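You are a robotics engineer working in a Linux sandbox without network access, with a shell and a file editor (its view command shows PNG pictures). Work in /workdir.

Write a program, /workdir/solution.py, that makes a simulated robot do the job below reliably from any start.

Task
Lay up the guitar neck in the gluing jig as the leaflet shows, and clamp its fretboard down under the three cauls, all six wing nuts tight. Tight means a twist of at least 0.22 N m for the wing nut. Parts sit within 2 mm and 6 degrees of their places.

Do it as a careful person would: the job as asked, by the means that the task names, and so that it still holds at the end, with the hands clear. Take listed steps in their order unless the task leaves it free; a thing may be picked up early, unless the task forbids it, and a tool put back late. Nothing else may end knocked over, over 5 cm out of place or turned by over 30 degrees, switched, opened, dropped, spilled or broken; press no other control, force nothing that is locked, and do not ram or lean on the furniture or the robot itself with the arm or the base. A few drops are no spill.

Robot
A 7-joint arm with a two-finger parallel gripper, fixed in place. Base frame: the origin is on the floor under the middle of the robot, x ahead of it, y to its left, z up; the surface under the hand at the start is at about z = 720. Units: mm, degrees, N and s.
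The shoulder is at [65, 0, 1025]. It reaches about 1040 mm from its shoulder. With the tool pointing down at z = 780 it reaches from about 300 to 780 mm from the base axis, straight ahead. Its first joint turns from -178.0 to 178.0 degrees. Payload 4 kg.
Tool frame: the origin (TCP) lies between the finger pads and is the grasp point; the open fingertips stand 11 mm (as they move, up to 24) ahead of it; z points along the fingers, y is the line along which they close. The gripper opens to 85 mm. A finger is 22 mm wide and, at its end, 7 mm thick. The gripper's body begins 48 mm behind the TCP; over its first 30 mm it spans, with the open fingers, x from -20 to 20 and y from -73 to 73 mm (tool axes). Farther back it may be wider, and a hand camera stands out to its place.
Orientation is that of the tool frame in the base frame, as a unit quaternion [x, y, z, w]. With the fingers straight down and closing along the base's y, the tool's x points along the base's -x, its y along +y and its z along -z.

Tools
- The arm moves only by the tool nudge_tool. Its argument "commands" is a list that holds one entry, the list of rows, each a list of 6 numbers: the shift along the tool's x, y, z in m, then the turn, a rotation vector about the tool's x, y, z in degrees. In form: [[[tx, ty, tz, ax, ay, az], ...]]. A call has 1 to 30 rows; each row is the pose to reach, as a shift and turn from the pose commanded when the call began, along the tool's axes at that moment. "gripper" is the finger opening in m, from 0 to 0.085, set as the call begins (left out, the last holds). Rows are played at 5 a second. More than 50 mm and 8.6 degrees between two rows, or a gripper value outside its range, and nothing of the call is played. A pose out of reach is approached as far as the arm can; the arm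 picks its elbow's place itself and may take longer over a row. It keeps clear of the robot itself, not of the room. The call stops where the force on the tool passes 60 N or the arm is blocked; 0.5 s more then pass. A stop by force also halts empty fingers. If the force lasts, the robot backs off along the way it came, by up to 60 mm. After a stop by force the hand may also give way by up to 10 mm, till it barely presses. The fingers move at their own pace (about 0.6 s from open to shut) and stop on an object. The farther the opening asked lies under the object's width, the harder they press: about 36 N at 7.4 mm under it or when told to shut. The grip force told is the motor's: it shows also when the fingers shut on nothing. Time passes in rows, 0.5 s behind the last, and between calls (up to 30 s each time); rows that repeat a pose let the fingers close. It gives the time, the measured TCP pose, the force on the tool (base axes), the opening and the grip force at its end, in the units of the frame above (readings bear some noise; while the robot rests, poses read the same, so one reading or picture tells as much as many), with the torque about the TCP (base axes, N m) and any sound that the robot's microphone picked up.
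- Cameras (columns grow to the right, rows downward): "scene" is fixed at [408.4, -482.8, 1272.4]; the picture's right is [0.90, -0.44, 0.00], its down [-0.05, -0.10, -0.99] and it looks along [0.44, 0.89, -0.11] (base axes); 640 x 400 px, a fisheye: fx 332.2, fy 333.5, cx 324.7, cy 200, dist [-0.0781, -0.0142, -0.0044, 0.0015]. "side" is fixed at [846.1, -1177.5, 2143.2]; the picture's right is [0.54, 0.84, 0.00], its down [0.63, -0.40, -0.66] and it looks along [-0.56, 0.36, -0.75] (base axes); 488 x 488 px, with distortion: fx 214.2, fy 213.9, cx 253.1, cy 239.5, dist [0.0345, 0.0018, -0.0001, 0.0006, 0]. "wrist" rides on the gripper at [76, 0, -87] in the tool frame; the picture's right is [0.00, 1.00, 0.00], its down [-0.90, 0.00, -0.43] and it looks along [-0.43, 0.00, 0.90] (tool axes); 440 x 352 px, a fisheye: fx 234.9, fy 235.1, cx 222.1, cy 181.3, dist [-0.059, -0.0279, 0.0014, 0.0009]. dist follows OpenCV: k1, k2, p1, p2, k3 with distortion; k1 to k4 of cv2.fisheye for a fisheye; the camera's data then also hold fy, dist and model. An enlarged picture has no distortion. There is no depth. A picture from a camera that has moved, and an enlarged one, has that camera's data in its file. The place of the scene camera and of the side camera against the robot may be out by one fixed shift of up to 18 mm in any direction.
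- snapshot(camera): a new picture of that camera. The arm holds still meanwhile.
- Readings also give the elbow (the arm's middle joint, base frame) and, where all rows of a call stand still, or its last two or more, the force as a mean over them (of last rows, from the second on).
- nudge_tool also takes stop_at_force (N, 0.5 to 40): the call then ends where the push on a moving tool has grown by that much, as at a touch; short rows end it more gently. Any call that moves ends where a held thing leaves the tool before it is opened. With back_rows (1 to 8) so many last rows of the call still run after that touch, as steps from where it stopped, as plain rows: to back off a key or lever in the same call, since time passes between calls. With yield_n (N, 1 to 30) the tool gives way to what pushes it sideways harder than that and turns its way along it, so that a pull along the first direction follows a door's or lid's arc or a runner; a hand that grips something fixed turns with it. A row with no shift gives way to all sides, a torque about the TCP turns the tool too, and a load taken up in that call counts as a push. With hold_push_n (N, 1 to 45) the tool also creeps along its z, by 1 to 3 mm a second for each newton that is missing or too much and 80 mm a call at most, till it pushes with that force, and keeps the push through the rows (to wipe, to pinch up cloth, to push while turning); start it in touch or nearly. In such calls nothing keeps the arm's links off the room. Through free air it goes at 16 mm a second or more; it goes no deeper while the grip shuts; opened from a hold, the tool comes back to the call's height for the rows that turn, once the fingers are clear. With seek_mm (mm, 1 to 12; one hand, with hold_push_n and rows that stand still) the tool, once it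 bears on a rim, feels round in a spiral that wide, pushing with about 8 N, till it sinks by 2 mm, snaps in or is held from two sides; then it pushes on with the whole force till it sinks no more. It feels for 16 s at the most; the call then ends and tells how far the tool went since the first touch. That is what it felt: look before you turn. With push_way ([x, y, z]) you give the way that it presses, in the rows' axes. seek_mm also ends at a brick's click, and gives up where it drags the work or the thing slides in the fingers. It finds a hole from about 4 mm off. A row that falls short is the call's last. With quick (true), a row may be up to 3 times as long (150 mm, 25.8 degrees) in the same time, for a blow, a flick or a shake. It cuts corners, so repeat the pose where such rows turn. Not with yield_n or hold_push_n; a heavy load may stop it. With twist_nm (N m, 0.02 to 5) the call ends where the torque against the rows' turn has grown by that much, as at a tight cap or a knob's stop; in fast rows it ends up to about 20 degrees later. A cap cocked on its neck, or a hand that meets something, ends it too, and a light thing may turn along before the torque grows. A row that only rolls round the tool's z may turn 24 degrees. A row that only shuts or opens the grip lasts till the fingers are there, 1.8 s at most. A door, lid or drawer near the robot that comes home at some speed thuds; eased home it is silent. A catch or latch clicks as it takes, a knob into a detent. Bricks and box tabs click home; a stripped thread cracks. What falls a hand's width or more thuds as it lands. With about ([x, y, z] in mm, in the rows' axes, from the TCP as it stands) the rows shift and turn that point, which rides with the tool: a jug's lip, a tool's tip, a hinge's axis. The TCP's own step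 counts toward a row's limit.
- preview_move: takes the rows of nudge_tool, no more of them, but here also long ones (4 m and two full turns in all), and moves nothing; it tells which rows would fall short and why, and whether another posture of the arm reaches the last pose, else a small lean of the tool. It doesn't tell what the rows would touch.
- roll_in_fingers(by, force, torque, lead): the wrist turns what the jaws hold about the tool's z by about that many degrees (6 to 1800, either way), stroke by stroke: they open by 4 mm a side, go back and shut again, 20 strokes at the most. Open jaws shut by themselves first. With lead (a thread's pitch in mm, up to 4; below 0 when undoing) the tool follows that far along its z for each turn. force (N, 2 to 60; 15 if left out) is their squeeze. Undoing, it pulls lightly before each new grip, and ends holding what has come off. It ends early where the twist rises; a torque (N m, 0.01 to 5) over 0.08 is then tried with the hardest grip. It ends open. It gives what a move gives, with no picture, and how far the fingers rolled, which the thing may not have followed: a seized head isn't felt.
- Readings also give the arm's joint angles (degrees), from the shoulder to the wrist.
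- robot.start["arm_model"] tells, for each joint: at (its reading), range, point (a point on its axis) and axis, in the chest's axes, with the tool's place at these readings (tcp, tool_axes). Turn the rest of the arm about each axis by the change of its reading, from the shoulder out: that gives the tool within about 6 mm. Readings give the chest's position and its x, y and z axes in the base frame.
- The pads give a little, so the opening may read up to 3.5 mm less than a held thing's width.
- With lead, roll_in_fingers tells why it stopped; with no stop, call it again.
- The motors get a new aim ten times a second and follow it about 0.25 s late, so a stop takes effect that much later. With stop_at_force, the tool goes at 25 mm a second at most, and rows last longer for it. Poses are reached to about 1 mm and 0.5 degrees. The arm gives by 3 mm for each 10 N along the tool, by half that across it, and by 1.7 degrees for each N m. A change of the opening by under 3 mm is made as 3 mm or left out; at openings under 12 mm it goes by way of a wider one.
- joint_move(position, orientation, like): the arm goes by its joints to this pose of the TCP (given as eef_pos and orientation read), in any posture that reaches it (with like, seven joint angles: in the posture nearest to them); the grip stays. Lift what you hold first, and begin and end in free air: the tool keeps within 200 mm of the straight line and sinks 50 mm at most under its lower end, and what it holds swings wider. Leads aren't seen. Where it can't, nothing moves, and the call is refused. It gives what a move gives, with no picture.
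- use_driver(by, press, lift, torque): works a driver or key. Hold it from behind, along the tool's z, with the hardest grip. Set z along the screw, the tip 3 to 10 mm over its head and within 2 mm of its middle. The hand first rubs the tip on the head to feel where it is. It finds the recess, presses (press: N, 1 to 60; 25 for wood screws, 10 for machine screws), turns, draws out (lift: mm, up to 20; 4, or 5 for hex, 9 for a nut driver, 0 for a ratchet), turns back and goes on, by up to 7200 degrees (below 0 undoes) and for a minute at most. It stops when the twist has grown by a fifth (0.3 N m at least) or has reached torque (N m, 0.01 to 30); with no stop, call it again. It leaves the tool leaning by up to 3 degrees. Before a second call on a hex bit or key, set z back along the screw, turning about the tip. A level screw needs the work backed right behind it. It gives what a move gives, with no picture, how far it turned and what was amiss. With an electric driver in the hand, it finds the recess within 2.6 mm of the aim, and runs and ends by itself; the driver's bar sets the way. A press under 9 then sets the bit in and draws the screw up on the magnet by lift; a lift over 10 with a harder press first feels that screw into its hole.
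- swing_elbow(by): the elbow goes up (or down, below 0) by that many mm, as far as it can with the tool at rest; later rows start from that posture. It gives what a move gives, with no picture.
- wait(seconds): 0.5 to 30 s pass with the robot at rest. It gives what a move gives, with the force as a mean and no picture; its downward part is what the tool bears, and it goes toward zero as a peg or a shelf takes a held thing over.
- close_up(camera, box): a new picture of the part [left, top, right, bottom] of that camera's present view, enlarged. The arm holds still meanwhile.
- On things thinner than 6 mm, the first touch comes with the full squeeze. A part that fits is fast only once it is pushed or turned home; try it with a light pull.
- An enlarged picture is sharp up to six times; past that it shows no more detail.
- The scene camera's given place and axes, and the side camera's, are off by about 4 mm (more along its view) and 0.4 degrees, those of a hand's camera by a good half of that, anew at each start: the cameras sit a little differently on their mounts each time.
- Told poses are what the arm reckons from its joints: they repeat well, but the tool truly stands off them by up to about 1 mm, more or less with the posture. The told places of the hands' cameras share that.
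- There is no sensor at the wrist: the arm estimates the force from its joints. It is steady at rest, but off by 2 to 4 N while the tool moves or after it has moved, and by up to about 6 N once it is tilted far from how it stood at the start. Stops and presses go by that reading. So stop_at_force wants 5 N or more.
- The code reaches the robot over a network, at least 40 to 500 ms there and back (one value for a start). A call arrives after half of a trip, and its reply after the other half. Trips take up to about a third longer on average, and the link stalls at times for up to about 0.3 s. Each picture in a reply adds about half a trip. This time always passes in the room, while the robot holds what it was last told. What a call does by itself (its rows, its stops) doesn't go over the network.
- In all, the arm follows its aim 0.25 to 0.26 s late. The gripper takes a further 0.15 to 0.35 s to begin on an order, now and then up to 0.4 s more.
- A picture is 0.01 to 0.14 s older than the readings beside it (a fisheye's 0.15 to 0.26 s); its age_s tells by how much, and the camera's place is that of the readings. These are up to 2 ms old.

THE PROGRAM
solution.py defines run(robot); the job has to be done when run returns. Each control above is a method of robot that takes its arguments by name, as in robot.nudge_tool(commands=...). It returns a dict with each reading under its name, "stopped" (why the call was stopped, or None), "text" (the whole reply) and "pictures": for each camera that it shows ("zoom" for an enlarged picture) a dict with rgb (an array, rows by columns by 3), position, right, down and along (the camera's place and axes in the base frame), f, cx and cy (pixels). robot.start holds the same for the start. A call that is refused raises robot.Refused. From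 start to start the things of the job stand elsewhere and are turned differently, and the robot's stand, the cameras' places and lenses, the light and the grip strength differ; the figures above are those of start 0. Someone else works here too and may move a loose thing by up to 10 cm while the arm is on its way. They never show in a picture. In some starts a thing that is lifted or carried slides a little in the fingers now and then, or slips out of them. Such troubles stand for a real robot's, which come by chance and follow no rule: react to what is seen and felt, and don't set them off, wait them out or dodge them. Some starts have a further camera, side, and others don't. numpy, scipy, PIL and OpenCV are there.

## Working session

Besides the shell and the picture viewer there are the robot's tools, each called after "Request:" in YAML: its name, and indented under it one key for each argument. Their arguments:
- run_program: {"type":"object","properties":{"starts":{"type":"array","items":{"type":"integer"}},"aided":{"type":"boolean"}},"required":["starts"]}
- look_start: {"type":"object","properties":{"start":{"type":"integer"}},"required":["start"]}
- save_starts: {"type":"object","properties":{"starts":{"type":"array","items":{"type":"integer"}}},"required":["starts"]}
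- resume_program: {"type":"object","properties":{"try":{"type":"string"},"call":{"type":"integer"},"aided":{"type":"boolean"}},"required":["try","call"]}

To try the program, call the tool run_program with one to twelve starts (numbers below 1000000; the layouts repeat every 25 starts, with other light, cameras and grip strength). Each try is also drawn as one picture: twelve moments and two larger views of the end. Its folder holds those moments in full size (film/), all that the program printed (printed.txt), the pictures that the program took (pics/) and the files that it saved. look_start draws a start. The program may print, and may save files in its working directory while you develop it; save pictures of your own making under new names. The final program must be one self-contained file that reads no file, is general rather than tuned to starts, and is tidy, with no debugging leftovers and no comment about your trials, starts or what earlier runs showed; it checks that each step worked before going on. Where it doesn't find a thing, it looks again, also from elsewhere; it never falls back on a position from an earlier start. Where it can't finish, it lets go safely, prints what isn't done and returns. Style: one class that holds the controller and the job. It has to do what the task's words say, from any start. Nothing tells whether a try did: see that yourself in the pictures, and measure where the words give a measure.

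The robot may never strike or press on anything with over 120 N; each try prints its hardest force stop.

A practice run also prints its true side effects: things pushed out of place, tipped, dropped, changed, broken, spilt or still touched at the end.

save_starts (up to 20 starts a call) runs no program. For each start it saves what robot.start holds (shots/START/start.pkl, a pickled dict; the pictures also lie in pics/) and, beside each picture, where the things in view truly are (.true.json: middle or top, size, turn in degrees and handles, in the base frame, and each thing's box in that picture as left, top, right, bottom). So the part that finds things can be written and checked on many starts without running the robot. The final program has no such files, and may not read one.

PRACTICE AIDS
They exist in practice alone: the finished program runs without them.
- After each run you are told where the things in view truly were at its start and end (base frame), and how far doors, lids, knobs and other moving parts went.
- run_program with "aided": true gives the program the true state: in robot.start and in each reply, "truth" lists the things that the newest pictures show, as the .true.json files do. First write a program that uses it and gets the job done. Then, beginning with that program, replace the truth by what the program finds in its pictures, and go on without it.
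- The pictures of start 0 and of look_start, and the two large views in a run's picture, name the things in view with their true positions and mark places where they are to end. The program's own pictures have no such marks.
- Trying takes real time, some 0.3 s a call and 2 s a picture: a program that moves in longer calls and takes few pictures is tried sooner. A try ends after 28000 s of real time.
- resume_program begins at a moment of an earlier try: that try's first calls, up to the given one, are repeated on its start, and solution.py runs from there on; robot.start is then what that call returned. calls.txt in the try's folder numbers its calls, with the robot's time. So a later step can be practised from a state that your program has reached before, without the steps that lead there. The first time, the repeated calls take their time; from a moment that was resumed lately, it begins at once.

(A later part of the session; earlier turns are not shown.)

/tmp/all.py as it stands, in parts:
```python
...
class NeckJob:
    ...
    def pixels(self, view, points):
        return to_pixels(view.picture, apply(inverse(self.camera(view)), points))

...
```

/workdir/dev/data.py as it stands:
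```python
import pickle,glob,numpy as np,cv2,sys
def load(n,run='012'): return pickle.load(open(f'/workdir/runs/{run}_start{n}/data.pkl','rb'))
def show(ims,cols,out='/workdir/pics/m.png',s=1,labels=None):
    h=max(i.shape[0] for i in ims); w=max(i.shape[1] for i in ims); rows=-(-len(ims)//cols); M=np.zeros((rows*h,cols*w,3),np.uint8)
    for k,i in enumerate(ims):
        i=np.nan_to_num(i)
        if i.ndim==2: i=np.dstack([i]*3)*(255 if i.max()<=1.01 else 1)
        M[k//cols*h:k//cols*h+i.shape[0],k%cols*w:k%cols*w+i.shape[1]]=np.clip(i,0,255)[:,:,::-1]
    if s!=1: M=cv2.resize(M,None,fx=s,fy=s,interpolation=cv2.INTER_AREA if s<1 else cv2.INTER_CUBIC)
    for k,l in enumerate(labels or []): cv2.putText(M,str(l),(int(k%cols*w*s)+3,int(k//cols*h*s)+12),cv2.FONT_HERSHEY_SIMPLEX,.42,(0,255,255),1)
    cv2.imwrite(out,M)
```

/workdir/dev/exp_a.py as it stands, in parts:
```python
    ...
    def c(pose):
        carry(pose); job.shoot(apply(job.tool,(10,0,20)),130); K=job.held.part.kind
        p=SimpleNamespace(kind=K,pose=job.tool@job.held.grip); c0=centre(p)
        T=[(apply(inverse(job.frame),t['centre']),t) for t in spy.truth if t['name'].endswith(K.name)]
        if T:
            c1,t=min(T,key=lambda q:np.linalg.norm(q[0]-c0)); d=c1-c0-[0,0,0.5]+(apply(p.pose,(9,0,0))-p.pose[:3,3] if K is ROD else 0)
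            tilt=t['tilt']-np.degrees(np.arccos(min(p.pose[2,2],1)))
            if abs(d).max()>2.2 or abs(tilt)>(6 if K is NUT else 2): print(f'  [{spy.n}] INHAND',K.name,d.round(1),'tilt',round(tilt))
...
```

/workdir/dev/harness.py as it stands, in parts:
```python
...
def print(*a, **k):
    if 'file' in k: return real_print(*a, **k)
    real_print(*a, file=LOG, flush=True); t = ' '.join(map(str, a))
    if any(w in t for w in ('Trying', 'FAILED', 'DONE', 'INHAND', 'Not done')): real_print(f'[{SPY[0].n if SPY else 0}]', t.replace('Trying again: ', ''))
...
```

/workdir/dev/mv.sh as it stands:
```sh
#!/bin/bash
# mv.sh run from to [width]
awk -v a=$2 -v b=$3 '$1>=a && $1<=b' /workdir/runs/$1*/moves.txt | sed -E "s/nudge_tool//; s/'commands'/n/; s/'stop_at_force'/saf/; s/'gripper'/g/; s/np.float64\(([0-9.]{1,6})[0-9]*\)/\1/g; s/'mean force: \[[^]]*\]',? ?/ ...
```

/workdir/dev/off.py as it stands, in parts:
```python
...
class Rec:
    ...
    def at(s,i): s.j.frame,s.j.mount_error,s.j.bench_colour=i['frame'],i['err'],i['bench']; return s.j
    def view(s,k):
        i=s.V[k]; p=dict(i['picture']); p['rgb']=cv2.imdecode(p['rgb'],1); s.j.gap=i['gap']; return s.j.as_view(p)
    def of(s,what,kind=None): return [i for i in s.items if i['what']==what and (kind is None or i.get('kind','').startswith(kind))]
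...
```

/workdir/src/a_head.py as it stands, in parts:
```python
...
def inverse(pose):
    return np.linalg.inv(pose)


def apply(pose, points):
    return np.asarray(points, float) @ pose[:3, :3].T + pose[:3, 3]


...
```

```bash
cd /workdir; dev/mv.sh 024_start7 326 332 190; echo; dev/mv.sh 024_start7 476 484 220; echo;  dev/mv.sh 024_start7 724 731 220; echo; dev/mv.sh 024_start7 750 754 220
```

```text
327 744.4  {n: 9,g: 0.0509} p [-76.0,-163.7,58.4] F [0.5,0.1,0.3] T [-0.25,0.11,-0.08] gap 51.1 0.1 [3,41,-12,113,-30,21,93]
329 747.1  {n: 8,saf: 18.0} p [-75.2,-163.9,23.9] F [-1.0,0.0,0.9] T [-0.04,-0.05,-0.14] gap 51.1 0.6 [1,46,-14,113,-31,16,95]
330 748.1  {n: 2} p [-75.2,-164.1,23.9] F [-1.4,-0.6,-0.5] T [-0.04,-0.12,-0.14] gap 51.1 0.5 [1,46,-14,113,-31,16,95]
331 749.4  {n: 1,g: 0.0269} p [-73.2,-163.4,26.4] F [1.4,-2.2,5.0] T [-0.25,0.08,-0.12] gap 27.1 0.1 [1,45,-14,113,-31,16,95]
332 751.0  {n: 1,g: 0.0371} p [-73.2,-163.5,26.6] F [0.0,0.3,0.2] T [-0.27,0.17,-0.12] gap 37.6 0.2 [1,45,-14,113,-31,16,94]

476 1098.9  {n: 2} p [-169.8,47.8,91.8] F [0.4,-0.8,-0.2] T [0.05,0.08,0.14] gap 18.4 0.1 [34,59,-9,54,8,67,6] stopped in row 2: the held thing left the tool; the commanded pose is now the measured one ['stopped in row 2
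477 1100.3  {n: 4} p [-169.5,47.7,116.9] F [0.7,-1.5,-0.1] T [0.2,0.18,-0.13] gap 18.8 0.0 [34,58,-9,52,8,70,6]
478 1104.5  {n: 18,g: 0.019} p [-170.4,-47.5,112.3] F [1.7,-2.3,0.8] T [0.25,0.28,0.0] gap 18.8 0.0 [18,51,-35,79,31,60,101]
479 1106.1  {n: 5,g: 0.019} p [-169.9,-47.6,91.2] F [0.7,0.3,0.2] T [-0.05,0.22,0.03] gap 18.8 0.0 [18,52,-34,80,32,58,101]
480 1108.5  {n: 24,'twist_nm': 0.6} p [-171.0,-46.5,91.4] F [0.4,-0.8,0.1] T [0.09,0.22,0.41] gap 22.3 11.7 [23,50,-25,80,23,55,67] stopped in row 9: the torque grew by the amount asked; the commanded pose is now the mea
481 1109.5  {n: 2} p [-170.0,-46.1,91.7] F [2.9,0.4,-0.9] T [0.1,0.0,0.32] gap 18.0 3.4 [22,50,-27,80,25,55,74]
482 1110.9  {n: 4} p [-171.2,-46.4,116.9] F [-0.4,0.1,-0.2] T [0.12,0.1,0.11] gap 19.2 0.1 [22,48,-28,79,24,58,74] stopped in row 4: the held thing left the tool; the commanded pose is now the measured one ['stopped in r
483 1111.9  {n: 1,g: 0.0292} p [-171.1,-46.6,116.9] F [-0.5,0.2,-0.6] T [0.11,0.08,0.11] gap 29.2 0.1 [22,48,-28,79,24,59,74]
484 1113.5  {n: 5} p [-171.6,-46.9,156.7] F [-0.8,-0.2,-0.8] T [-0.06,0.0,-0.03] gap 29.2 0.0 [21,45,-29,76,22,64,75]

724 1724.1  {n: 2} p [0.0,47.8,92.6] F [0.7,-2.1,-0.4] T [0.26,0.15,0.21] gap 28.8 0.1 [30,67,26,37,-24,79,-18] stopped in row 2: the held thing left the tool; the commanded pose is now the measured one ['stopped in row 
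725 1725.6  {n: 4} p [0.5,47.7,117.6] F [0.6,0.2,-1.3] T [-0.06,0.13,-0.05] gap 19.2 0.0 [30,66,26,35,-24,82,-18]
726 1727.8  {n: 8,g: 0.019} p [-0.5,-47.1,113.0] F [-0.1,-1.7,0.3] T [0.25,0.13,0.06] gap 19.2 0.0 [29,52,19,67,-17,64,19]
727 1729.4  {n: 5,g: 0.019} p [-0.5,-46.8,91.2] F [0.7,-0.8,0.8] T [0.02,0.28,0.15] gap 18.8 0.1 [29,53,19,68,-17,61,19]
728 1731.8  {n: 24,'twist_nm': 0.6} p [-0.3,-46.2,91.6] F [1.0,0.0,0.7] T [0.07,0.12,0.43] gap 21.1 9.0 [34,55,28,68,-26,63,-16] stopped in row 9: the torque grew by the amount asked; the commanded pose is now the measur
729 1732.8  {n: 2} p [-0.4,-46.4,91.6] F [2.5,-0.1,0.7] T [0.07,0.14,0.35] gap 16.8 4.3 [33,54,27,69,-24,62,-10]
730 1734.0  {n: 4} p [-0.2,-46.9,116.9] F [1.3,-1.3,0.1] T [0.22,0.44,0.07] gap 20.4 0.5 [33,52,27,67,-24,66,-11] stopped in row 4: the held thing left the tool; the commanded pose is now the measured one ['stopped in ro
731 1735.3  {n: 1,g: 0.0304} p [-0.3,-46.7,117.3] F [0.1,-1.7,0.6] T [0.32,0.23,0.05] gap 30.4 0.0 [33,52,27,67,-24,66,-11]

750 1765.3  {n: 5,g: 0.019} p [0.2,-46.9,91.8] F [0.5,-0.7,0.3] T [0.04,0.24,0.15] gap 19.6 0.0 [37,56,36,69,-33,65,24]
751 1767.7  {n: 24,'twist_nm': 0.6} p [-0.2,-46.8,91.7] F [3.8,-1.0,0.2] T [0.1,0.42,0.6] gap 22.1 11.7 [40,58,44,69,-40,68,-12] stopped in row 9: the torque grew by the amount asked; the commanded pose is now the measur
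752 1768.7  {n: 2} p [-0.5,-47.1,91.4] F [1.7,-1.0,0.5] T [0.28,-0.15,0.17] gap 18.0 4.4 [40,58,43,69,-39,67,-6]
753 1770.0  {n: 4} p [-0.2,-46.7,116.8] F [-0.1,-1.0,0.3] T [0.11,0.12,0.12] gap 19.2 0.6 [40,56,43,68,-37,70,-7] stopped in row 4: the held thing left the tool; the commanded pose is now the measured one ['stopped in ro
754 1771.1  {n: 1,g: 0.0292} p [-0.3,-46.8,116.7] F [-0.1,-2.0,-0.4] T [0.24,0.07,0.15] gap 28.8 0.0 [40,56,43,68,-37,70,-7]
```

```bash
cd /workdir; cat > dev/t18.py <<'E'
from off import *
for run in ['024_start0','024_start1','024_start7','024_start8']:
    R=Rec(run); out=[]
    for i in R.of('settle','wing'):
        P=i['result']
        if i['share']>0.6 and P[2,2]<0.9: out.append((i['call'],int(np.degrees(np.arccos(P[2,2]))),int(round(np.degrees(np.arcsin(P[2,1])))),int(P[0,3])))
    print(run,out)
E
cd dev; python3 t18.py; head -c 1200 ../runs/024_start0/calls.txt; grep -c . ../runs/024_start0/calls.txt; sed -n 300,302p ../runs/024_start0/calls.txt | cut -c1-400; python3 - <<'E'
import pickle,numpy as np
s=pickle.load(open('/workdir/shots/0/start.pkl','rb'))
np.set_printoptions(precision=2,suppress=True,linewidth=170)
for k,v in s['arm_model'].items(): print(k,np.array(v) if not isinstance(v,str) else v)
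print(s['text'][-900:])
E
```

```text
024_start0 [(205, 91, 0, -314), (271, 92, -1, -485), (378, 90, 0, -495), (407, 120, 0, -473), (423, 119, 2, -91), (454, 119, 1, -154)]
024_start1 [(226, 91, -2, -436), (242, 91, -17, -56), (330, 91, -21, -366), (357, 91, -22, -369), (384, 90, -1, -490), (424, 123, -3, -383)]
024_start7 [(222, 89, 4, -570), (310, 90, 0, -542), (326, 88, -17, -84), (353, 89, -18, -84), (380, 119, 0, -82), (515, 89, -19, -581), (543, 119, 0, -575), (608, 90, 1, -449), (785, 89, 1, -366), (877, 89, -18, -353), (893, 90, -18, -90)]
024_start8 [(293, 90, 0, -318), (359, 89, 3, -516), (490, 89, -2, -308), (506, 90, 18, -93), (534, 119, 0, -88), (599, 89, -3, -387), (712, 91, 0, -539), (809, 91, 1, -434), (827, 90, -18, -77), (858, 119, 1, -58)]
1 4.2 s nudge_tool
2 4.3 s snapshot
3 9.2 s nudge_tool
4 9.3 s snapshot
5 13.2 s nudge_tool
6 13.3 s close_up
7 15.8 s nudge_tool
8 15.9 s close_up
9 18.8 s nudge_tool
10 18.9 s close_up
11 21.8 s nudge_tool
12 21.9 s close_up
13 25.9 s nudge_tool
14 25.9 s close_up
15 32.5 s nudge_tool
16 32.7 s close_up
17 37.1 s nudge_tool
18 37.2 s close_up
19 41.1 s nudge_tool
20 41.2 s close_up
21 47.9 s nudge_tool
22 48.0 s close_up
23 52.6 s nudge_tool
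24 54.9 s nudge_tool
25 56.1 s nudge_tool
26 58.9 s nudge_tool
27 61.1 s nudge_tool
28 62.3 s nudge_tool
29 65.9 s nudge_tool
30 66.0 s close_up
31 68.5 s nudge_tool
32 68.6 s close_up
33 70.8 s nudge_tool
34 71.0 s close_up
35 73.2 s nudge_tool
36 73.3 s close_up
37 75.4 s nudge_tool
38 75.5 s close_up
39 78.4 s nudge_tool
40 78.5 s close_up
41 80.8 s nudge_tool
42 80.9 s close_up
43 83.3 s nudge_tool
44 83.5 s close_up
45 103.3 s nudge_tool
46 103.4 s close_up
47 106.7 s nudge_tool
48 106.8 s close_up
49 111.6 s nudge_tool
50 111.7 s close_up
51 114.2 s nudge_tool
52 115.6 s nudge_tool
53 117.0 s nudge_tool
54 120.6 s nudge_tool
55 120.7 s close_up
56 127.2 s nudge_tool
57 129.1 s nudge_tool
58 135.3 s nudge_tool
59 136.4 s nudge_tool
60 13520
300 703.1 s nudge_tool
301 704.8 s nudge_tool
302 707.2 s nudge_tool
at [91.32 22.61 -1.75 86.37  0.72 71.01 86.82]
range [[-175.  175.]
 [-126.  126.]
 [-175.  175.]
 [   2.  145.]
 [-175.  175.]
 [-117.  117.]
 [-175.  175.]]
point [[  60.     0.  -128.4]
 [  65.4    0.1    0. ]
 [  69.9   81.1  194.2]
 [  61.7  161.7  388.5]
 [  44.4  358.2  320.8]
 [  38.7  458.2  286.4]
 [  38.6  458.2  118.9]]
axis [[ 0.    0.    1.  ]
 [-1.   -0.02  0.  ]
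 [ 0.01 -0.38 -0.92]
 [-1.   -0.05  0.01]
 [ 0.05 -0.94  0.33]
 [-1.   -0.06 -0.  ]
 [-0.   -0.    1.  ]]
slides [False False False False False False False]
tcp [ 38.6 458.3 -23.1]
tool_axes [[-1.  0. -0.]
 [ 0.  1.  0.]
 [ 0.  0. -1.]]
clock: 0.0
eef_pos: [38.9, 458.1, 1001.9]
orientation: [0.0, 1.0, 0.0, 0.0]
wrist_force: [0.0, 0.0, 0.0]
ft_torque: [0.0, 0.0, 0.0]
finger_gap: 85.2
grip_force: 0.1
joint angles: [91.3, 22.6, -1.8, 86.4, 0.7, 71.0, 86.8]
elbow: [61.9, 162.0, 1412.9]
chest position: [0.2, 0.0, 1024.7]
chest axes: [[1.0, -0.0002, 0.0], [0.0002, 1.0, 0.0], [0.0, 0.0, 1.0]]
```

```bash
cd /workdir; cat runs/024_start8/log.txt | cut -c1-170 | sed -n '17,200p' | grep -v "^== \|stroke\|nut height"; dev/mv.sh 024_start7 152 171 170
```

```text
  [114] settle fretboard at [ -74.7 -219.9    7.8] tilt 0 share 1.00 score 0.87
   feel [45.8 45.9]
  [135] settle bone nut at [-22.5 -68.9   6.2] tilt 0 share 1.00 score 0.90
  [155] settle bone nut at [-22.5 -69.1   6.6] tilt 0 share 1.00 score 0.89
  [162] INHAND bone nut [ 0.1 -2.1 -3.2] tilt 0
  [170] settle bone nut at [ -74.  -132.    11.9] tilt 0 share 0.86 score 0.76
Trying again: the fingers did not shut on the bone nut.
  [196] settle bone nut at [ -74.7 -132.     6. ] tilt 0 share 1.00 score 0.92
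Trying again: the bone nut slipped out of the fingers.
  [224] settle bone nut at [-151.4 -165.9    3.7] tilt 0 share 0.92 score 0.92
  [231] INHAND bone nut [-0.3  0.9  0.7] tilt 179
   squared 44.0 17.4 [-224.8   -0.    67.9]
   feel [48.7]
  [247] settle caul at [324.9 -72.6   8.2] tilt 0 share 1.00 score 0.88
  [262] settle caul at [ 225.5 -140.6    8.1] tilt 0 share 0.93 score 0.88
  [277] settle caul at [ 335.8 -214.6    8.8] tilt 0 share 1.00 score 0.86
  [293] settle wing nut at [-319.3 -287.5    6.1] tilt 90 share 0.96 score 0.94
  [303] INHAND wing nut [-2.8 -0.6  1.3] tilt 0
  [313] settle wing nut at [-131.4 -130.     9. ] tilt 1 share 0.95 score 0.78
  [359] settle wing nut at [-506.8 -124.7    7.3] tilt 90 share 0.99 score 0.93
  [368] INHAND wing nut [-2.8 -0.2 -0.5] tilt 1
  [376] settle wing nut at [ -27.2 -171.9    7.6] tilt 63 share 0.24 score 0.29
  [380] settle wing nut at [ -26.8 -171.6    7.7] tilt 66 share 0.21 score 0.27
  [400] settle wing nut at [ -32.2 -171.8   10.2] tilt 1 share 0.97 score 0.80
  [490] settle wing nut at [-301.3 -113.3    7.3] tilt 89 share 0.99 score 0.95
  [498] INHAND wing nut [-0.2 -0.2  2.8] tilt 1
  [506] settle wing nut at [ -84.  -172.1    7.1] tilt 90 share 0.99 score 0.95
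Trying again: the wing nut slipped out of the fingers.
  [534] settle wing nut at [ -80.  -173.6    5.8] tilt 119 share 1.00 score 0.96
  [553] settle wing nut at [-131.5 -129.9    8.1] tilt 2 share 0.94 score 0.78
  [599] settle wing nut at [-387.6 -242.5    7.3] tilt 90 share 0.99 score 0.80
  [616] settle wing nut at [-131.3 -210.5   11. ] tilt 11 share 0.88 score 0.75
  [624] INHAND wing nut [-0.3 -1.1  2. ] tilt 11
   poke 0.0 0.0 0.0 7.12
   down 0.82
  [712] settle wing nut at [-537.5  -66.7    7.4] tilt 92 share 0.95 score 0.94
  [728] settle wing nut at [ -25.6 -208.4    3.1] tilt 112 share 0.15 score 0.19
  [732] settle wing nut at [ -24.9 -207.6    4.3] tilt 114 share 0.17 score 0.20
  [752] settle wing nut at [ -27.8 -203.5   11.5] tilt 2 share 0.75 score 0.66
  [759] INHAND wing nut [-2.3 -0.8 -0. ] tilt 2
   poke 0.0 0.0 0.0 7.63
   poke -0.7 1.2124 0.0 7.63
   poke -0.7 -1.2124 0.0 7.93
   poke 0.7 1.2124 0.0 7.13
   down 1.03
  [809] settle wing nut at [-441.   -50.8    6.1] tilt 92 share 0.99 score 0.95
  [818] INHAND wing nut [2.8 3.1 0.3] tilt 1
  [827] settle wing nut at [ -74.9 -176.6    7. ] tilt 91 share 0.98 score 0.94
Trying again: the wing nut slipped out of the fingers.
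  [858] settle wing nut at [ -49.7 -191.8    6.1] tilt 119 share 1.00 score 0.96
  [877] settle wing nut at [-130.4 -128.5    8.6] tilt 1 share 0.95 score 0.79
DONE
153 339.1  {n: 15,g: 0.0200} p [-122.9,-130.5,63.5] F [0.6,0.2,1.8] T [0.05,0.26,0.16] gap 20.4 0.0 [41,43,18,98,-18,42,31]
155 341.7  {n: 6,saf: 12} p [-123.2,-130.3,31.5] F [0.6,0.4,0.4] T [-0.27,0.16,0.13] gap 20.4 0.1 [40,47,17,99,-21,38,33]
156 343.1  {n: 1,g: 0.0} p [-123.1,-130.2,31.6] F [0.6,0.5,0.4] T [-0.28,0.16,0.12] gap 6.0 36.4 [40,47,17,99,-21,38,33]
157 344.5  {n: 4} p [-123.3,-130.5,56.8] F [-0.6,-0.9,-0.4] T [0.14,-0.21,0.12] gap 6.0 36.4 [41,44,18,98,-20,41,32]
158 347.9  {n: 14} p [-224.6,0.3,85.7] F [-0.1,-1.1,0.1] T [-0.01,-0.02,0.05] gap 6.0 36.7 [52,53,20,70,-18,60,15]
160 349.8  {n: 5,saf: 25} p [-224.6,0.6,73.7] F [1.3,-0.3,1.9] T [0.08,0.09,-0.02] gap 6.0 35.9 [52,54,20,71,-19,58,15]
161 351.4  {n: 5,saf: 12} p [-224.4,1.1,70.1] F [-1.6,-2.4,5.6] T [0.25,0.01,0.17] gap 6.0 36.2 [52,54,20,71,-19,58,15]
162 353.1  {n: 1,g: 0.018} p [-224.3,1.0,70.2] F [-0.2,-1.8,1.3] T [0.44,-0.11,0.13] gap 18.0 0.1 [52,54,20,71,-19,58,15]
163 354.5  {n: 4} p [-224.7,0.7,102.3] F [1.5,-1.3,0.1] T [0.17,0.27,-0.07] gap 18.0 0.1 [52,52,20,70,-18,62,14]
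164 358.8  {n: 17,g: 0.06} p [-224.5,0.0,87.9] F [-1.9,-0.5,1.1] T [-0.12,-0.24,0.12] gap 60.0 0.0 [41,52,-2,70,2,58,92]
165 360.6  {n: 5,saf: 10.0} p [-225.0,-0.1,67.4] F [1.8,-0.2,0.2] T [0.11,0.38,0.03] gap 60.0 0.1 [42,54,-1,71,0,55,92]
166 362.6  {n: 1,g: 0.041} p [-224.7,0.9,71.0] F [0.1,-0.1,4.5] T [0.17,-0.07,0.02] gap 41.2 0.7 [42,53,-1,71,1,55,92]
167 364.3  {n: 1,g: 0.055} p [-224.8,0.5,71.1] F [0.0,-0.5,1.1] T [0.12,0.03,0.1] gap 54.8 0.2 [42,53,-1,71,1,55,92]
168 365.7  {n: 4} p [-224.9,0.0,92.8] F [1.7,-0.1,-0.1] T [0.03,0.46,0.2] gap 54.8 0.0 [42,52,-1,70,1,59,92]
169 369.5  {n: 16,g: 0.0} p [-226.8,-0.2,88.7] F [-0.5,-0.6,0.7] T [0.04,0.01,-0.04] gap 0.0 30.0 [52,53,20,71,-19,60,15]
170 371.5  {n: 7,saf: 18.0} p [-226.6,0.7,72.8] F [-1.9,-2.4,7.8] T [0.03,0.05,0.07] gap 0.0 29.0 [52,54,20,71,-19,58,15]
171 372.7  {n: 3} p [-226.6,0.2,89.0] F [-1.1,-1.0,-0.7] T [0.23,-0.21,0.0] gap 0.0 28.9 [52,53,20,71,-18,60,15]
```

```bash
cd /workdir/dev; cat > t19.py <<'E'
from off import *
ims=[]
for run,idx in [('024_start8',2),('024_start8',3),('024_start8',4),('024_start0',0)]:
    R=Rec(run); i=R.of('settle','bone')[idx]; j=R.at(i); col=[]
    for k in i['views']:
        v=R.view(k); c=j.pixels(v,apply(i['result'],(0,0,6))).astype(int); im=v.picture['rgb']
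        im=cv2.getRectSubPix(im,(260,260),(float(c[0]),float(c[1]))); col.append(cv2.resize(im,(330,330),interpolation=cv2.INTER_CUBIC))
    print(run,i['call'],[ (t['tilt'],t['size']) for t in R.V[i['views'][0]]['truth'] if 'bone' in t['name']])
    ims.append(np.vstack(col))
cv2.imwrite('/tmp/a.png',np.hstack(ims)[...,::-1])
R=Rec('024_start7')
for k,v in R.V.items():
    if 150<v['call']<180:
        for t in v['truth']:
            if 'bone' in t['name']: print(v['call'],apply(inverse(v['frame']),t['centre']).round(1),t['tilt'],t['yaw'])
E
python3 t19.py
```

```text
024_start8 170 [(0, [6.0, 44.0, 12.0])]
024_start8 196 [(0, [6.0, 44.0, 12.0])]
024_start8 224 []
024_start0 135 [(0, [6.0, 44.0, 12.0])]
152 [-122.5 -129.2    6.8] 0 -45.0
154 [-122.5 -129.2    6.8] 0 -45.0
159 [-225.1    1.6   61.7] 1 -45.0
173 [-225.1    8.6   43.7] 0 -45.0
175 [-225.1    8.6   43.7] 0 -45.0
177 [-225.1    8.6   43.7] 0 -45.0
```

View /tmp/a.png

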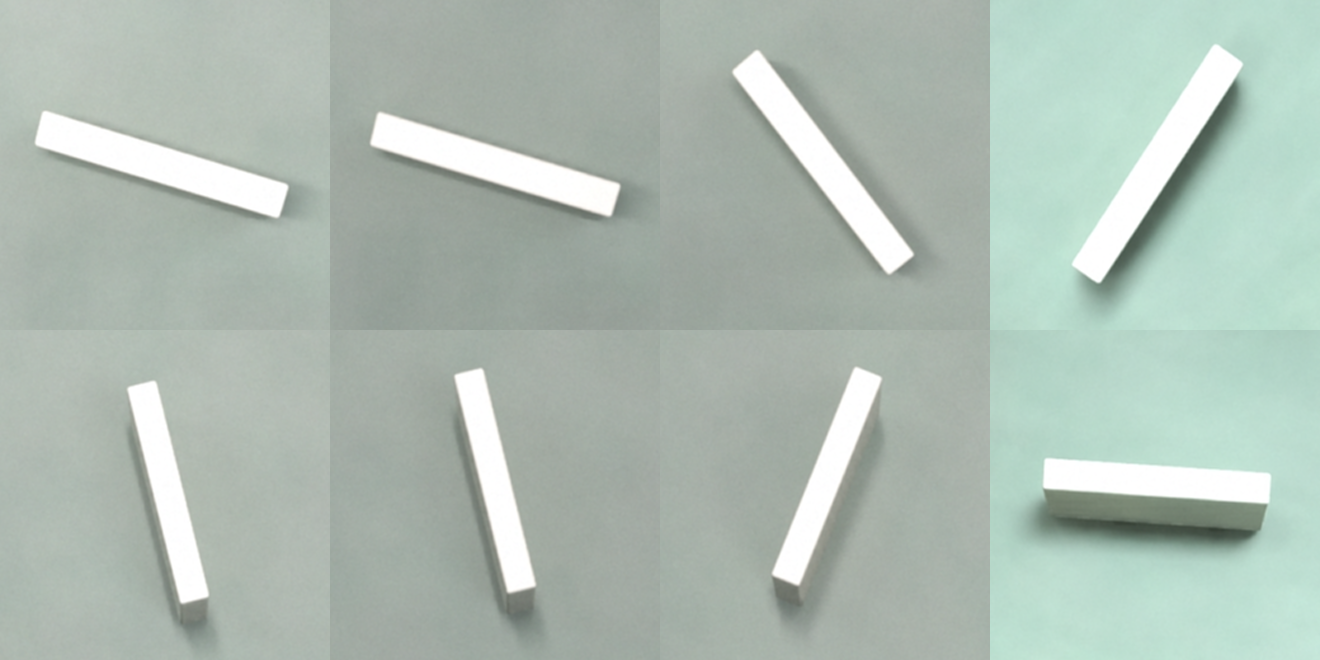

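```bash
cd /workdir; grep -n "force" runs/024_start7/moves.txt | grep -v "mean force\|stop_at_force" | cut -c1-100 | head; dev/mv.sh 024_start7 893 912 200;  dev/mv.sh 024_start7 958 970 260
```

```text
894 2136.8  {n: 25,g: 0.0508} p [-76.4,-168.4,57.3] F [-0.5,-0.4,-0.5] T [0.02,0.03,0.11] gap 50.9 0.1 [27,52,22,85,-30,67,-14]
896 2139.4  {n: 8,saf: 18.0} p [-76.8,-168.4,23.7] F [-0.5,-0.4,2.4] T [0.11,-0.02,0.06] gap 51.1 0.7 [27,55,22,86,-31,64,-12]
897 2140.4  {n: 2} p [-76.5,-168.6,23.8] F [-0.4,-1.7,0.8] T [0.09,-0.02,0.01] gap 51.1 0.1 [27,56,22,86,-31,64,-12]
898 2141.7  {n: 1,g: 0.0268} p [-76.1,-168.0,25.8] F [-0.4,-1.8,3.3] T [0.12,-0.3,-0.09] gap 37.2 32.8 [27,55,22,86,-32,63,-12]
899 2143.2  {n: 4} p [-76.8,-168.3,48.8] F [-0.1,-0.3,-1.8] T [0.05,-0.1,0.12] gap 37.2 32.5 [28,53,22,85,-30,66,-13]
900 2150.0  {n: 30} p [-7.9,-132.6,37.9] F [2.7,0.3,-1.2] T [-0.37,0.29,0.15] gap 37.2 32.3 [-19,80,-41,55,-1,83,116]
901 2151.0  {n: 2} p [-7.8,-132.6,38.2] F [2.8,0.4,-1.3] T [-0.37,0.3,0.17] gap 37.2 33.2 [-19,80,-41,55,-1,83,116]
902 2152.8 swing_elbow {'by': 200} p [-7.8,-132.5,38.1] F [1.2,1.5,-1.4] T [-0.35,0.24,0.18] gap 37.2 32.4 [-9,74,-13,56,-26,86,130] None ['out of reach,approached as far as the arm can: row 1']
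904 2155.2  {n: 8,saf: 18.0} p [-7.6,-132.1,25.3] F [-0.7,0.7,3.7] T [-0.03,0.28,0.2] gap 37.2 32.7 [-9,76,-14,55,-26,86,131]
905 2156.2  {n: 2} p [-8.3,-132.4,25.7] F [1.0,0.6,-1.8] T [-0.09,0.28,0.1] gap 37.2 32.7 [-9,75,-14,55,-26,86,131]
906 2157.4  {n: 1,g: 0.0492} p [-8.3,-132.5,25.6] F [0.9,0.0,-1.5] T [-0.2,0.21,0.06] gap 49.6 0.0 [-9,75,-14,55,-25,86,131]
907 2158.8  {n: 4} p [-7.7,-132.9,60.8] F [2.5,0.4,-1.8] T [-0.09,0.43,0.14] gap 49.6 0.0 [-9,72,-14,56,-26,87,129]
908 2164.1  {n: 23,g: 0.085} p [-49.8,-184.3,103.0] F [0.1,-0.5,1.4] T [0.19,0.01,-0.1] gap 85.2 0.1 [39,34,29,113,-34,31,33]
910 2167.9  {n: 15,g: 0.085} p [38.6,-222.3,73.3] F [0.6,-0.6,-0.5] T [-0.02,0.27,-0.02] gap 85.2 0.0 [-11,42,-4,105,-38,38,120]
912 2172.3  {n: 15,g: 0.085} p [-50.2,-184.3,103.0] F [-1.1,-2.2,1.3] T [0.36,-0.01,0.07] gap 85.2 0.1 [39,34,29,113,-33,31,32]
958 2245.4  {n: 15,g: 0.085} p [208.9,-32.5,88.0] F [-7.4,-0.9,18.1] T [0.5,1.0,0.06] gap 85.6 1.2 [-1,69,14,38,-41,74,91] None ['stops so far: 1']
959 2246.6  {n: 3} p [207.0,-32.9,86.7] F [-17.4,-1.7,39.1] T [0.55,1.99,0.22] gap 86.4 3.1 [-1,70,14,37,-40,75,90] None ['stops so far: 1']
960 2247.8  {n: 3} p [204.0,-30.9,85.0] F [0.2,0.0,0.3] T [-0.21,0.02,-0.12] gap 85.2 0.0 [-1,70,15,36,-41,76,91] stopped in row 3: the force on the tool passed its limit at 60 N (the readings are from after the stop); the commanded pose is now the measured on
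961 2249.1  {n: 3} p [207.0,-32.4,77.9] F [-9.8,1.1,9.2] T [0.2,0.75,0.12] gap 85.6 0.4 [0,69,15,40,-41,72,92] None ['stops so far: 2,the hardest at 60 N']
962 2249.9  {n: 1,g: 0.085} p [207.1,-32.4,77.8] F [-9.6,0.7,9.9] T [0.22,0.8,0.11] gap 85.6 0.0 [0,69,15,40,-41,72,92] None ['stops so far: 2,the hardest at 60 N']
963 2251.5  {n: 5} p [212.0,-34.4,110.8] F [1.0,-2.3,-0.9] T [0.09,0.33,-0.05] gap 85.2 0.1 [0,66,16,40,-40,73,90] None ['stops so far: 2,the hardest at 60 N']
964 2253.9  {n: 9,g: 0.085} p [284.6,-42.7,226.9] F [0.3,-1.3,0.3] T [0.24,0.46,-0.15] gap 85.2 0.0 [3,57,28,41,-42,69,51] None ['stops so far: 2,the hardest at 60 N']
965 2255.2  {n: 3} p [284.7,-42.8,226.7] F [0.4,-1.4,0.1] T [0.25,0.47,-0.14] gap 85.2 0.0 [3,57,28,41,-42,69,51] None ['stops so far: 2,the hardest at 60 N']
966 2256.4  {n: 3} p [284.6,-41.3,227.3] F [-1.9,-1.9,0.6] T [0.31,0.03,-0.03] gap 85.2 0.1 [3,57,28,40,-42,69,50] None ['stops so far: 2,the hardest at 60 N']
967 2257.6  {n: 3} p [282.9,-41.3,228.8] F [-0.4,-1.7,0.7] T [0.2,0.19,-0.01] gap 85.2 0.1 [4,57,28,41,-42,69,50] None ['stops so far: 2,the hardest at 60 N']
968 2258.8  {n: 3,g: 0.085} p [283.0,-41.5,228.5] F [0.0,-0.6,0.0] T [0.13,0.3,0.02] gap 85.2 0.0 [3,57,27,40,-42,69,51] None ['stops so far: 2,the hardest at 60 N']
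970 2261.4  {n: 9,g: 0.085} p [10.6,-69.5,239.7] F [-0.2,-1.5,-0.2] T [0.2,0.21,-0.05] gap 85.2 0.1 [33,38,31,74,-26,66,46] None ['stops so far: 2,the hardest at 60 N']
```

```bash
cd /workdir/dev; cat t16.py; cat t17.py; cat lay.py; sed -n 1,30p t12.py
```

```text
exec(open('/workdir/dev/off.py').read())
import time
cal=pickle.load(open('/workdir/dev/cal.pkl','rb'))
for n in (0,3,7,8):
  j=mkjob(n); j.frame,j.mount_error=cal[n]
  for rest in (turn(y=90)@turn(z=12),turn(y=118)):
    out=[]; t0=time.time()
    for yaw in range(0,360,30):
        p=SimpleNamespace(kind=NUT,pose=resting(NUT,rest,-75,-170,yaw,0),placed=False); j.parts=[p]
        pl=j.plan_upright(p)
        if pl:
            q=pl.goal@inverse(p.pose)@pl.grasp.pose
            out.append(f'{pl.cost:.1f}:{np.degrees(np.arccos(-pl.grasp.pose[2,2])):.0f}>{np.degrees(np.arccos(-q[2,2])):.0f}{"t" if pl.goal[2,2]<.99 else ""}')
        else: out.append('-')
    print(n,round(j.outward((-75,-170))),' '.join(out),round(time.time()-t0))
exec(open('/workdir/dev/off.py').read())
exec(open('/workdir/dev/harness.py').read())
st=pickle.load(open('/workdir/runs/015_start3/state315.pkl','rb'))
j=load_state(SimpleNamespace(start=pickle.load(open('/workdir/shots/3/start.pkl','rb'))),st); j.held=None
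r=Rec('021'); i=r.of('fit')[0]; print(i['call'])
p=min([q for q in j.parts if q.kind is NUT],key=lambda q:np.linalg.norm(centre(q)[:2]-[-317.7,-104.4])); p.pose=i['result']
print(to_step(p.pose), [centre(q) for q in j.parts if q.kind is NUT])
pl=j.plan_upright(p); print(pl and (pl.cost,pl.grasp.closing,pl.grasp.width,pl.grasp.cost))
pl=j.plan_aside(p); g=pl.grasp; print(pl.cost,g.closing,g.offset,g.width,g.opening,pinch(p,g.pose,g.width))
for g in j.free_grasps(p,range(0,180,15))[:14]: print(round(g.cost,2),g.closing,g.offset,round(g.width,1),np.degrees(np.arccos(-g.pose[2,2])).round(),np.round(pinch(p,g.pose,g.width),1))
import json,glob,numpy as np,pickle
def truth(n):
    out=[]
    for c in ('scene','wrist','side'):
        try: d=json.load(open(f'/workdir/shots/{n}/pics/000_{c}.true.json'))
        except FileNotFoundError: continue
        for t in d['things']:
            if not any(t['name']==u['name'] and t['centre']==u['centre'] for u in out): out.append(t)
    return out
def frame(T):
    rod=[t for t in T if t['name']=='truss rod'][0]
    a=np.radians(round(rod['yaw']/45)*45); ex=np.array([np.cos(a),np.sin(a)]); ey=np.array([-ex[1],ex[0]])
    o=np.array(rod['centre'][:2])+75.2*ex+164.5*ey
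    return o,ex,ey,np.degrees(a)
if __name__=='__main__':
  for n in range(12):
    T=truth(n); o,ex,ey,a=frame(T); s=pickle.load(open(f'/workdir/shots/{n}/start.pkl','rb'))
    rb=-o; print(n,'O',o.round(),'yaw',a,'robot in J',round(rb@ex),round(rb@ey),'tcp',s['eef_pos'],'chest',s['chest position'], list(s['pictures']))
    for nm in ('carbon strip','bone nut','cork-faced caul','wing nut'):
        print('    ',nm,' '.join(f"({(np.array(t['centre'][:2])-o)@ex:.0f},{(np.array(t['centre'][:2])-o)@ey:.0f},z{t['centre'][2]-720:.0f},y{(t['yaw']-a+180)%360-180:.0f},t{t['tilt']},r{np.hypot(*t['centre'][:2]):.0f})" for t in T if t['name']==nm))
  print(set(t['name'] for n in range(12) for t in truth(n)))
exec(open('/workdir/dev/off.py').read())
import time
cal=pickle.load(open('/workdir/dev/cal.pkl','rb'))
G={ROD:([move(5.7,0,31)],5.5),STRIP:([move(10,14,31)@turn(z=a) for a in (0,180)],5.5),BOARD:([move(7.95,0,40)],0),BONE:([move(-224.8,0,37)@turn(z=a) for a in (90,-90)],5),CAUL:([move(-170,0,46)@turn(z=a) for a in (90,-90)],0),NUT:([move(170,47,65)@turn(z=a) for a in range(0,360,30)],0)}
def desc(j,p,pl):
    g=inverse(level_axes(p))@pl.grasp.pose; lean=np.degrees(np.arccos(-g[2,2])); q=pl.goal@inverse(p.pose)@pl.grasp.pose
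    return f'c{pl.cost:.1f} x{g[0,3]:.0f} l{lean:.0f}>{np.degrees(np.arccos(min(-q[2,2],1))):.0f} o{pl.grasp.opening-pl.grasp.width:.0f} w{pl.grasp.width:.0f}'
for n in map(int,sys.argv[1:]):
    d=load(n); j=mkjob(n); j.frame,j.mount_error=cal[n]; V=[j.as_view(d[f'sur{k}']['picture']) for k in range(8)]; bench_col(j,V)
    print('start',n)
    for K in KINDS: j.parts+=j.spot(K,V,(-660,460,-340,150))[:K.count]
    t0=time.time()
    for p in j.parts:
        if p.kind is NUT:
            t=min(truth(n),key=lambda t:np.linalg.norm(apply(inverse(j.frame),t['centre'])-centre(p))); yaw=heading(p.pose[:3,1])-90
            W=[j.as_view(v['picture']) for k,v in d.items() if k[:4]=='wing' and np.linalg.norm(j.pixels(j.as_view(d[k[:-1]+'a']['picture']),centre(p))-220)<60]
            if W: p.pose=j.settle(p,W).pose
            sk=apply(p.pose,NUT.skin); p.pose=move(z=np.percentile(height_at(height_map([]),sk)-sk[:,2],99.5))@p.pose
    for K in (ROD,STRIP,BOARD,BONE,CAUL,NUT):
        out=[]; L=[p for p in j.parts if p.kind is K]
        while L:
            L.sort(key=lambda p:min([g.cost for g in j.free_grasps(p)],default=99)); p=L.pop(0)
            o=j.free_grasps(p); pl=j.plan(p,[g for g in o if g.square and (g.plain or K is not NUT)],*G[K]) if upright(p) else None; tag=''
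            if not pl or pl.cost>4.5:
                pl=j.plan_aside(p); tag=pl and ('UP ' if pl.goal[2,2]>.9 else 'LIE ')
            out.append(tag+desc(j,p,pl) if pl else f'NONE{centre(p).round()} {len(o)}')
            j.parts=[q for q in j.parts if q is not p]
        if K in (NUT,) or 'UP' in str(out) or n==0 or 'NONE' in str(out): print('  ',K.name[:5],' | '.join(out))
    print('   time',round(time.time()-t0))
```

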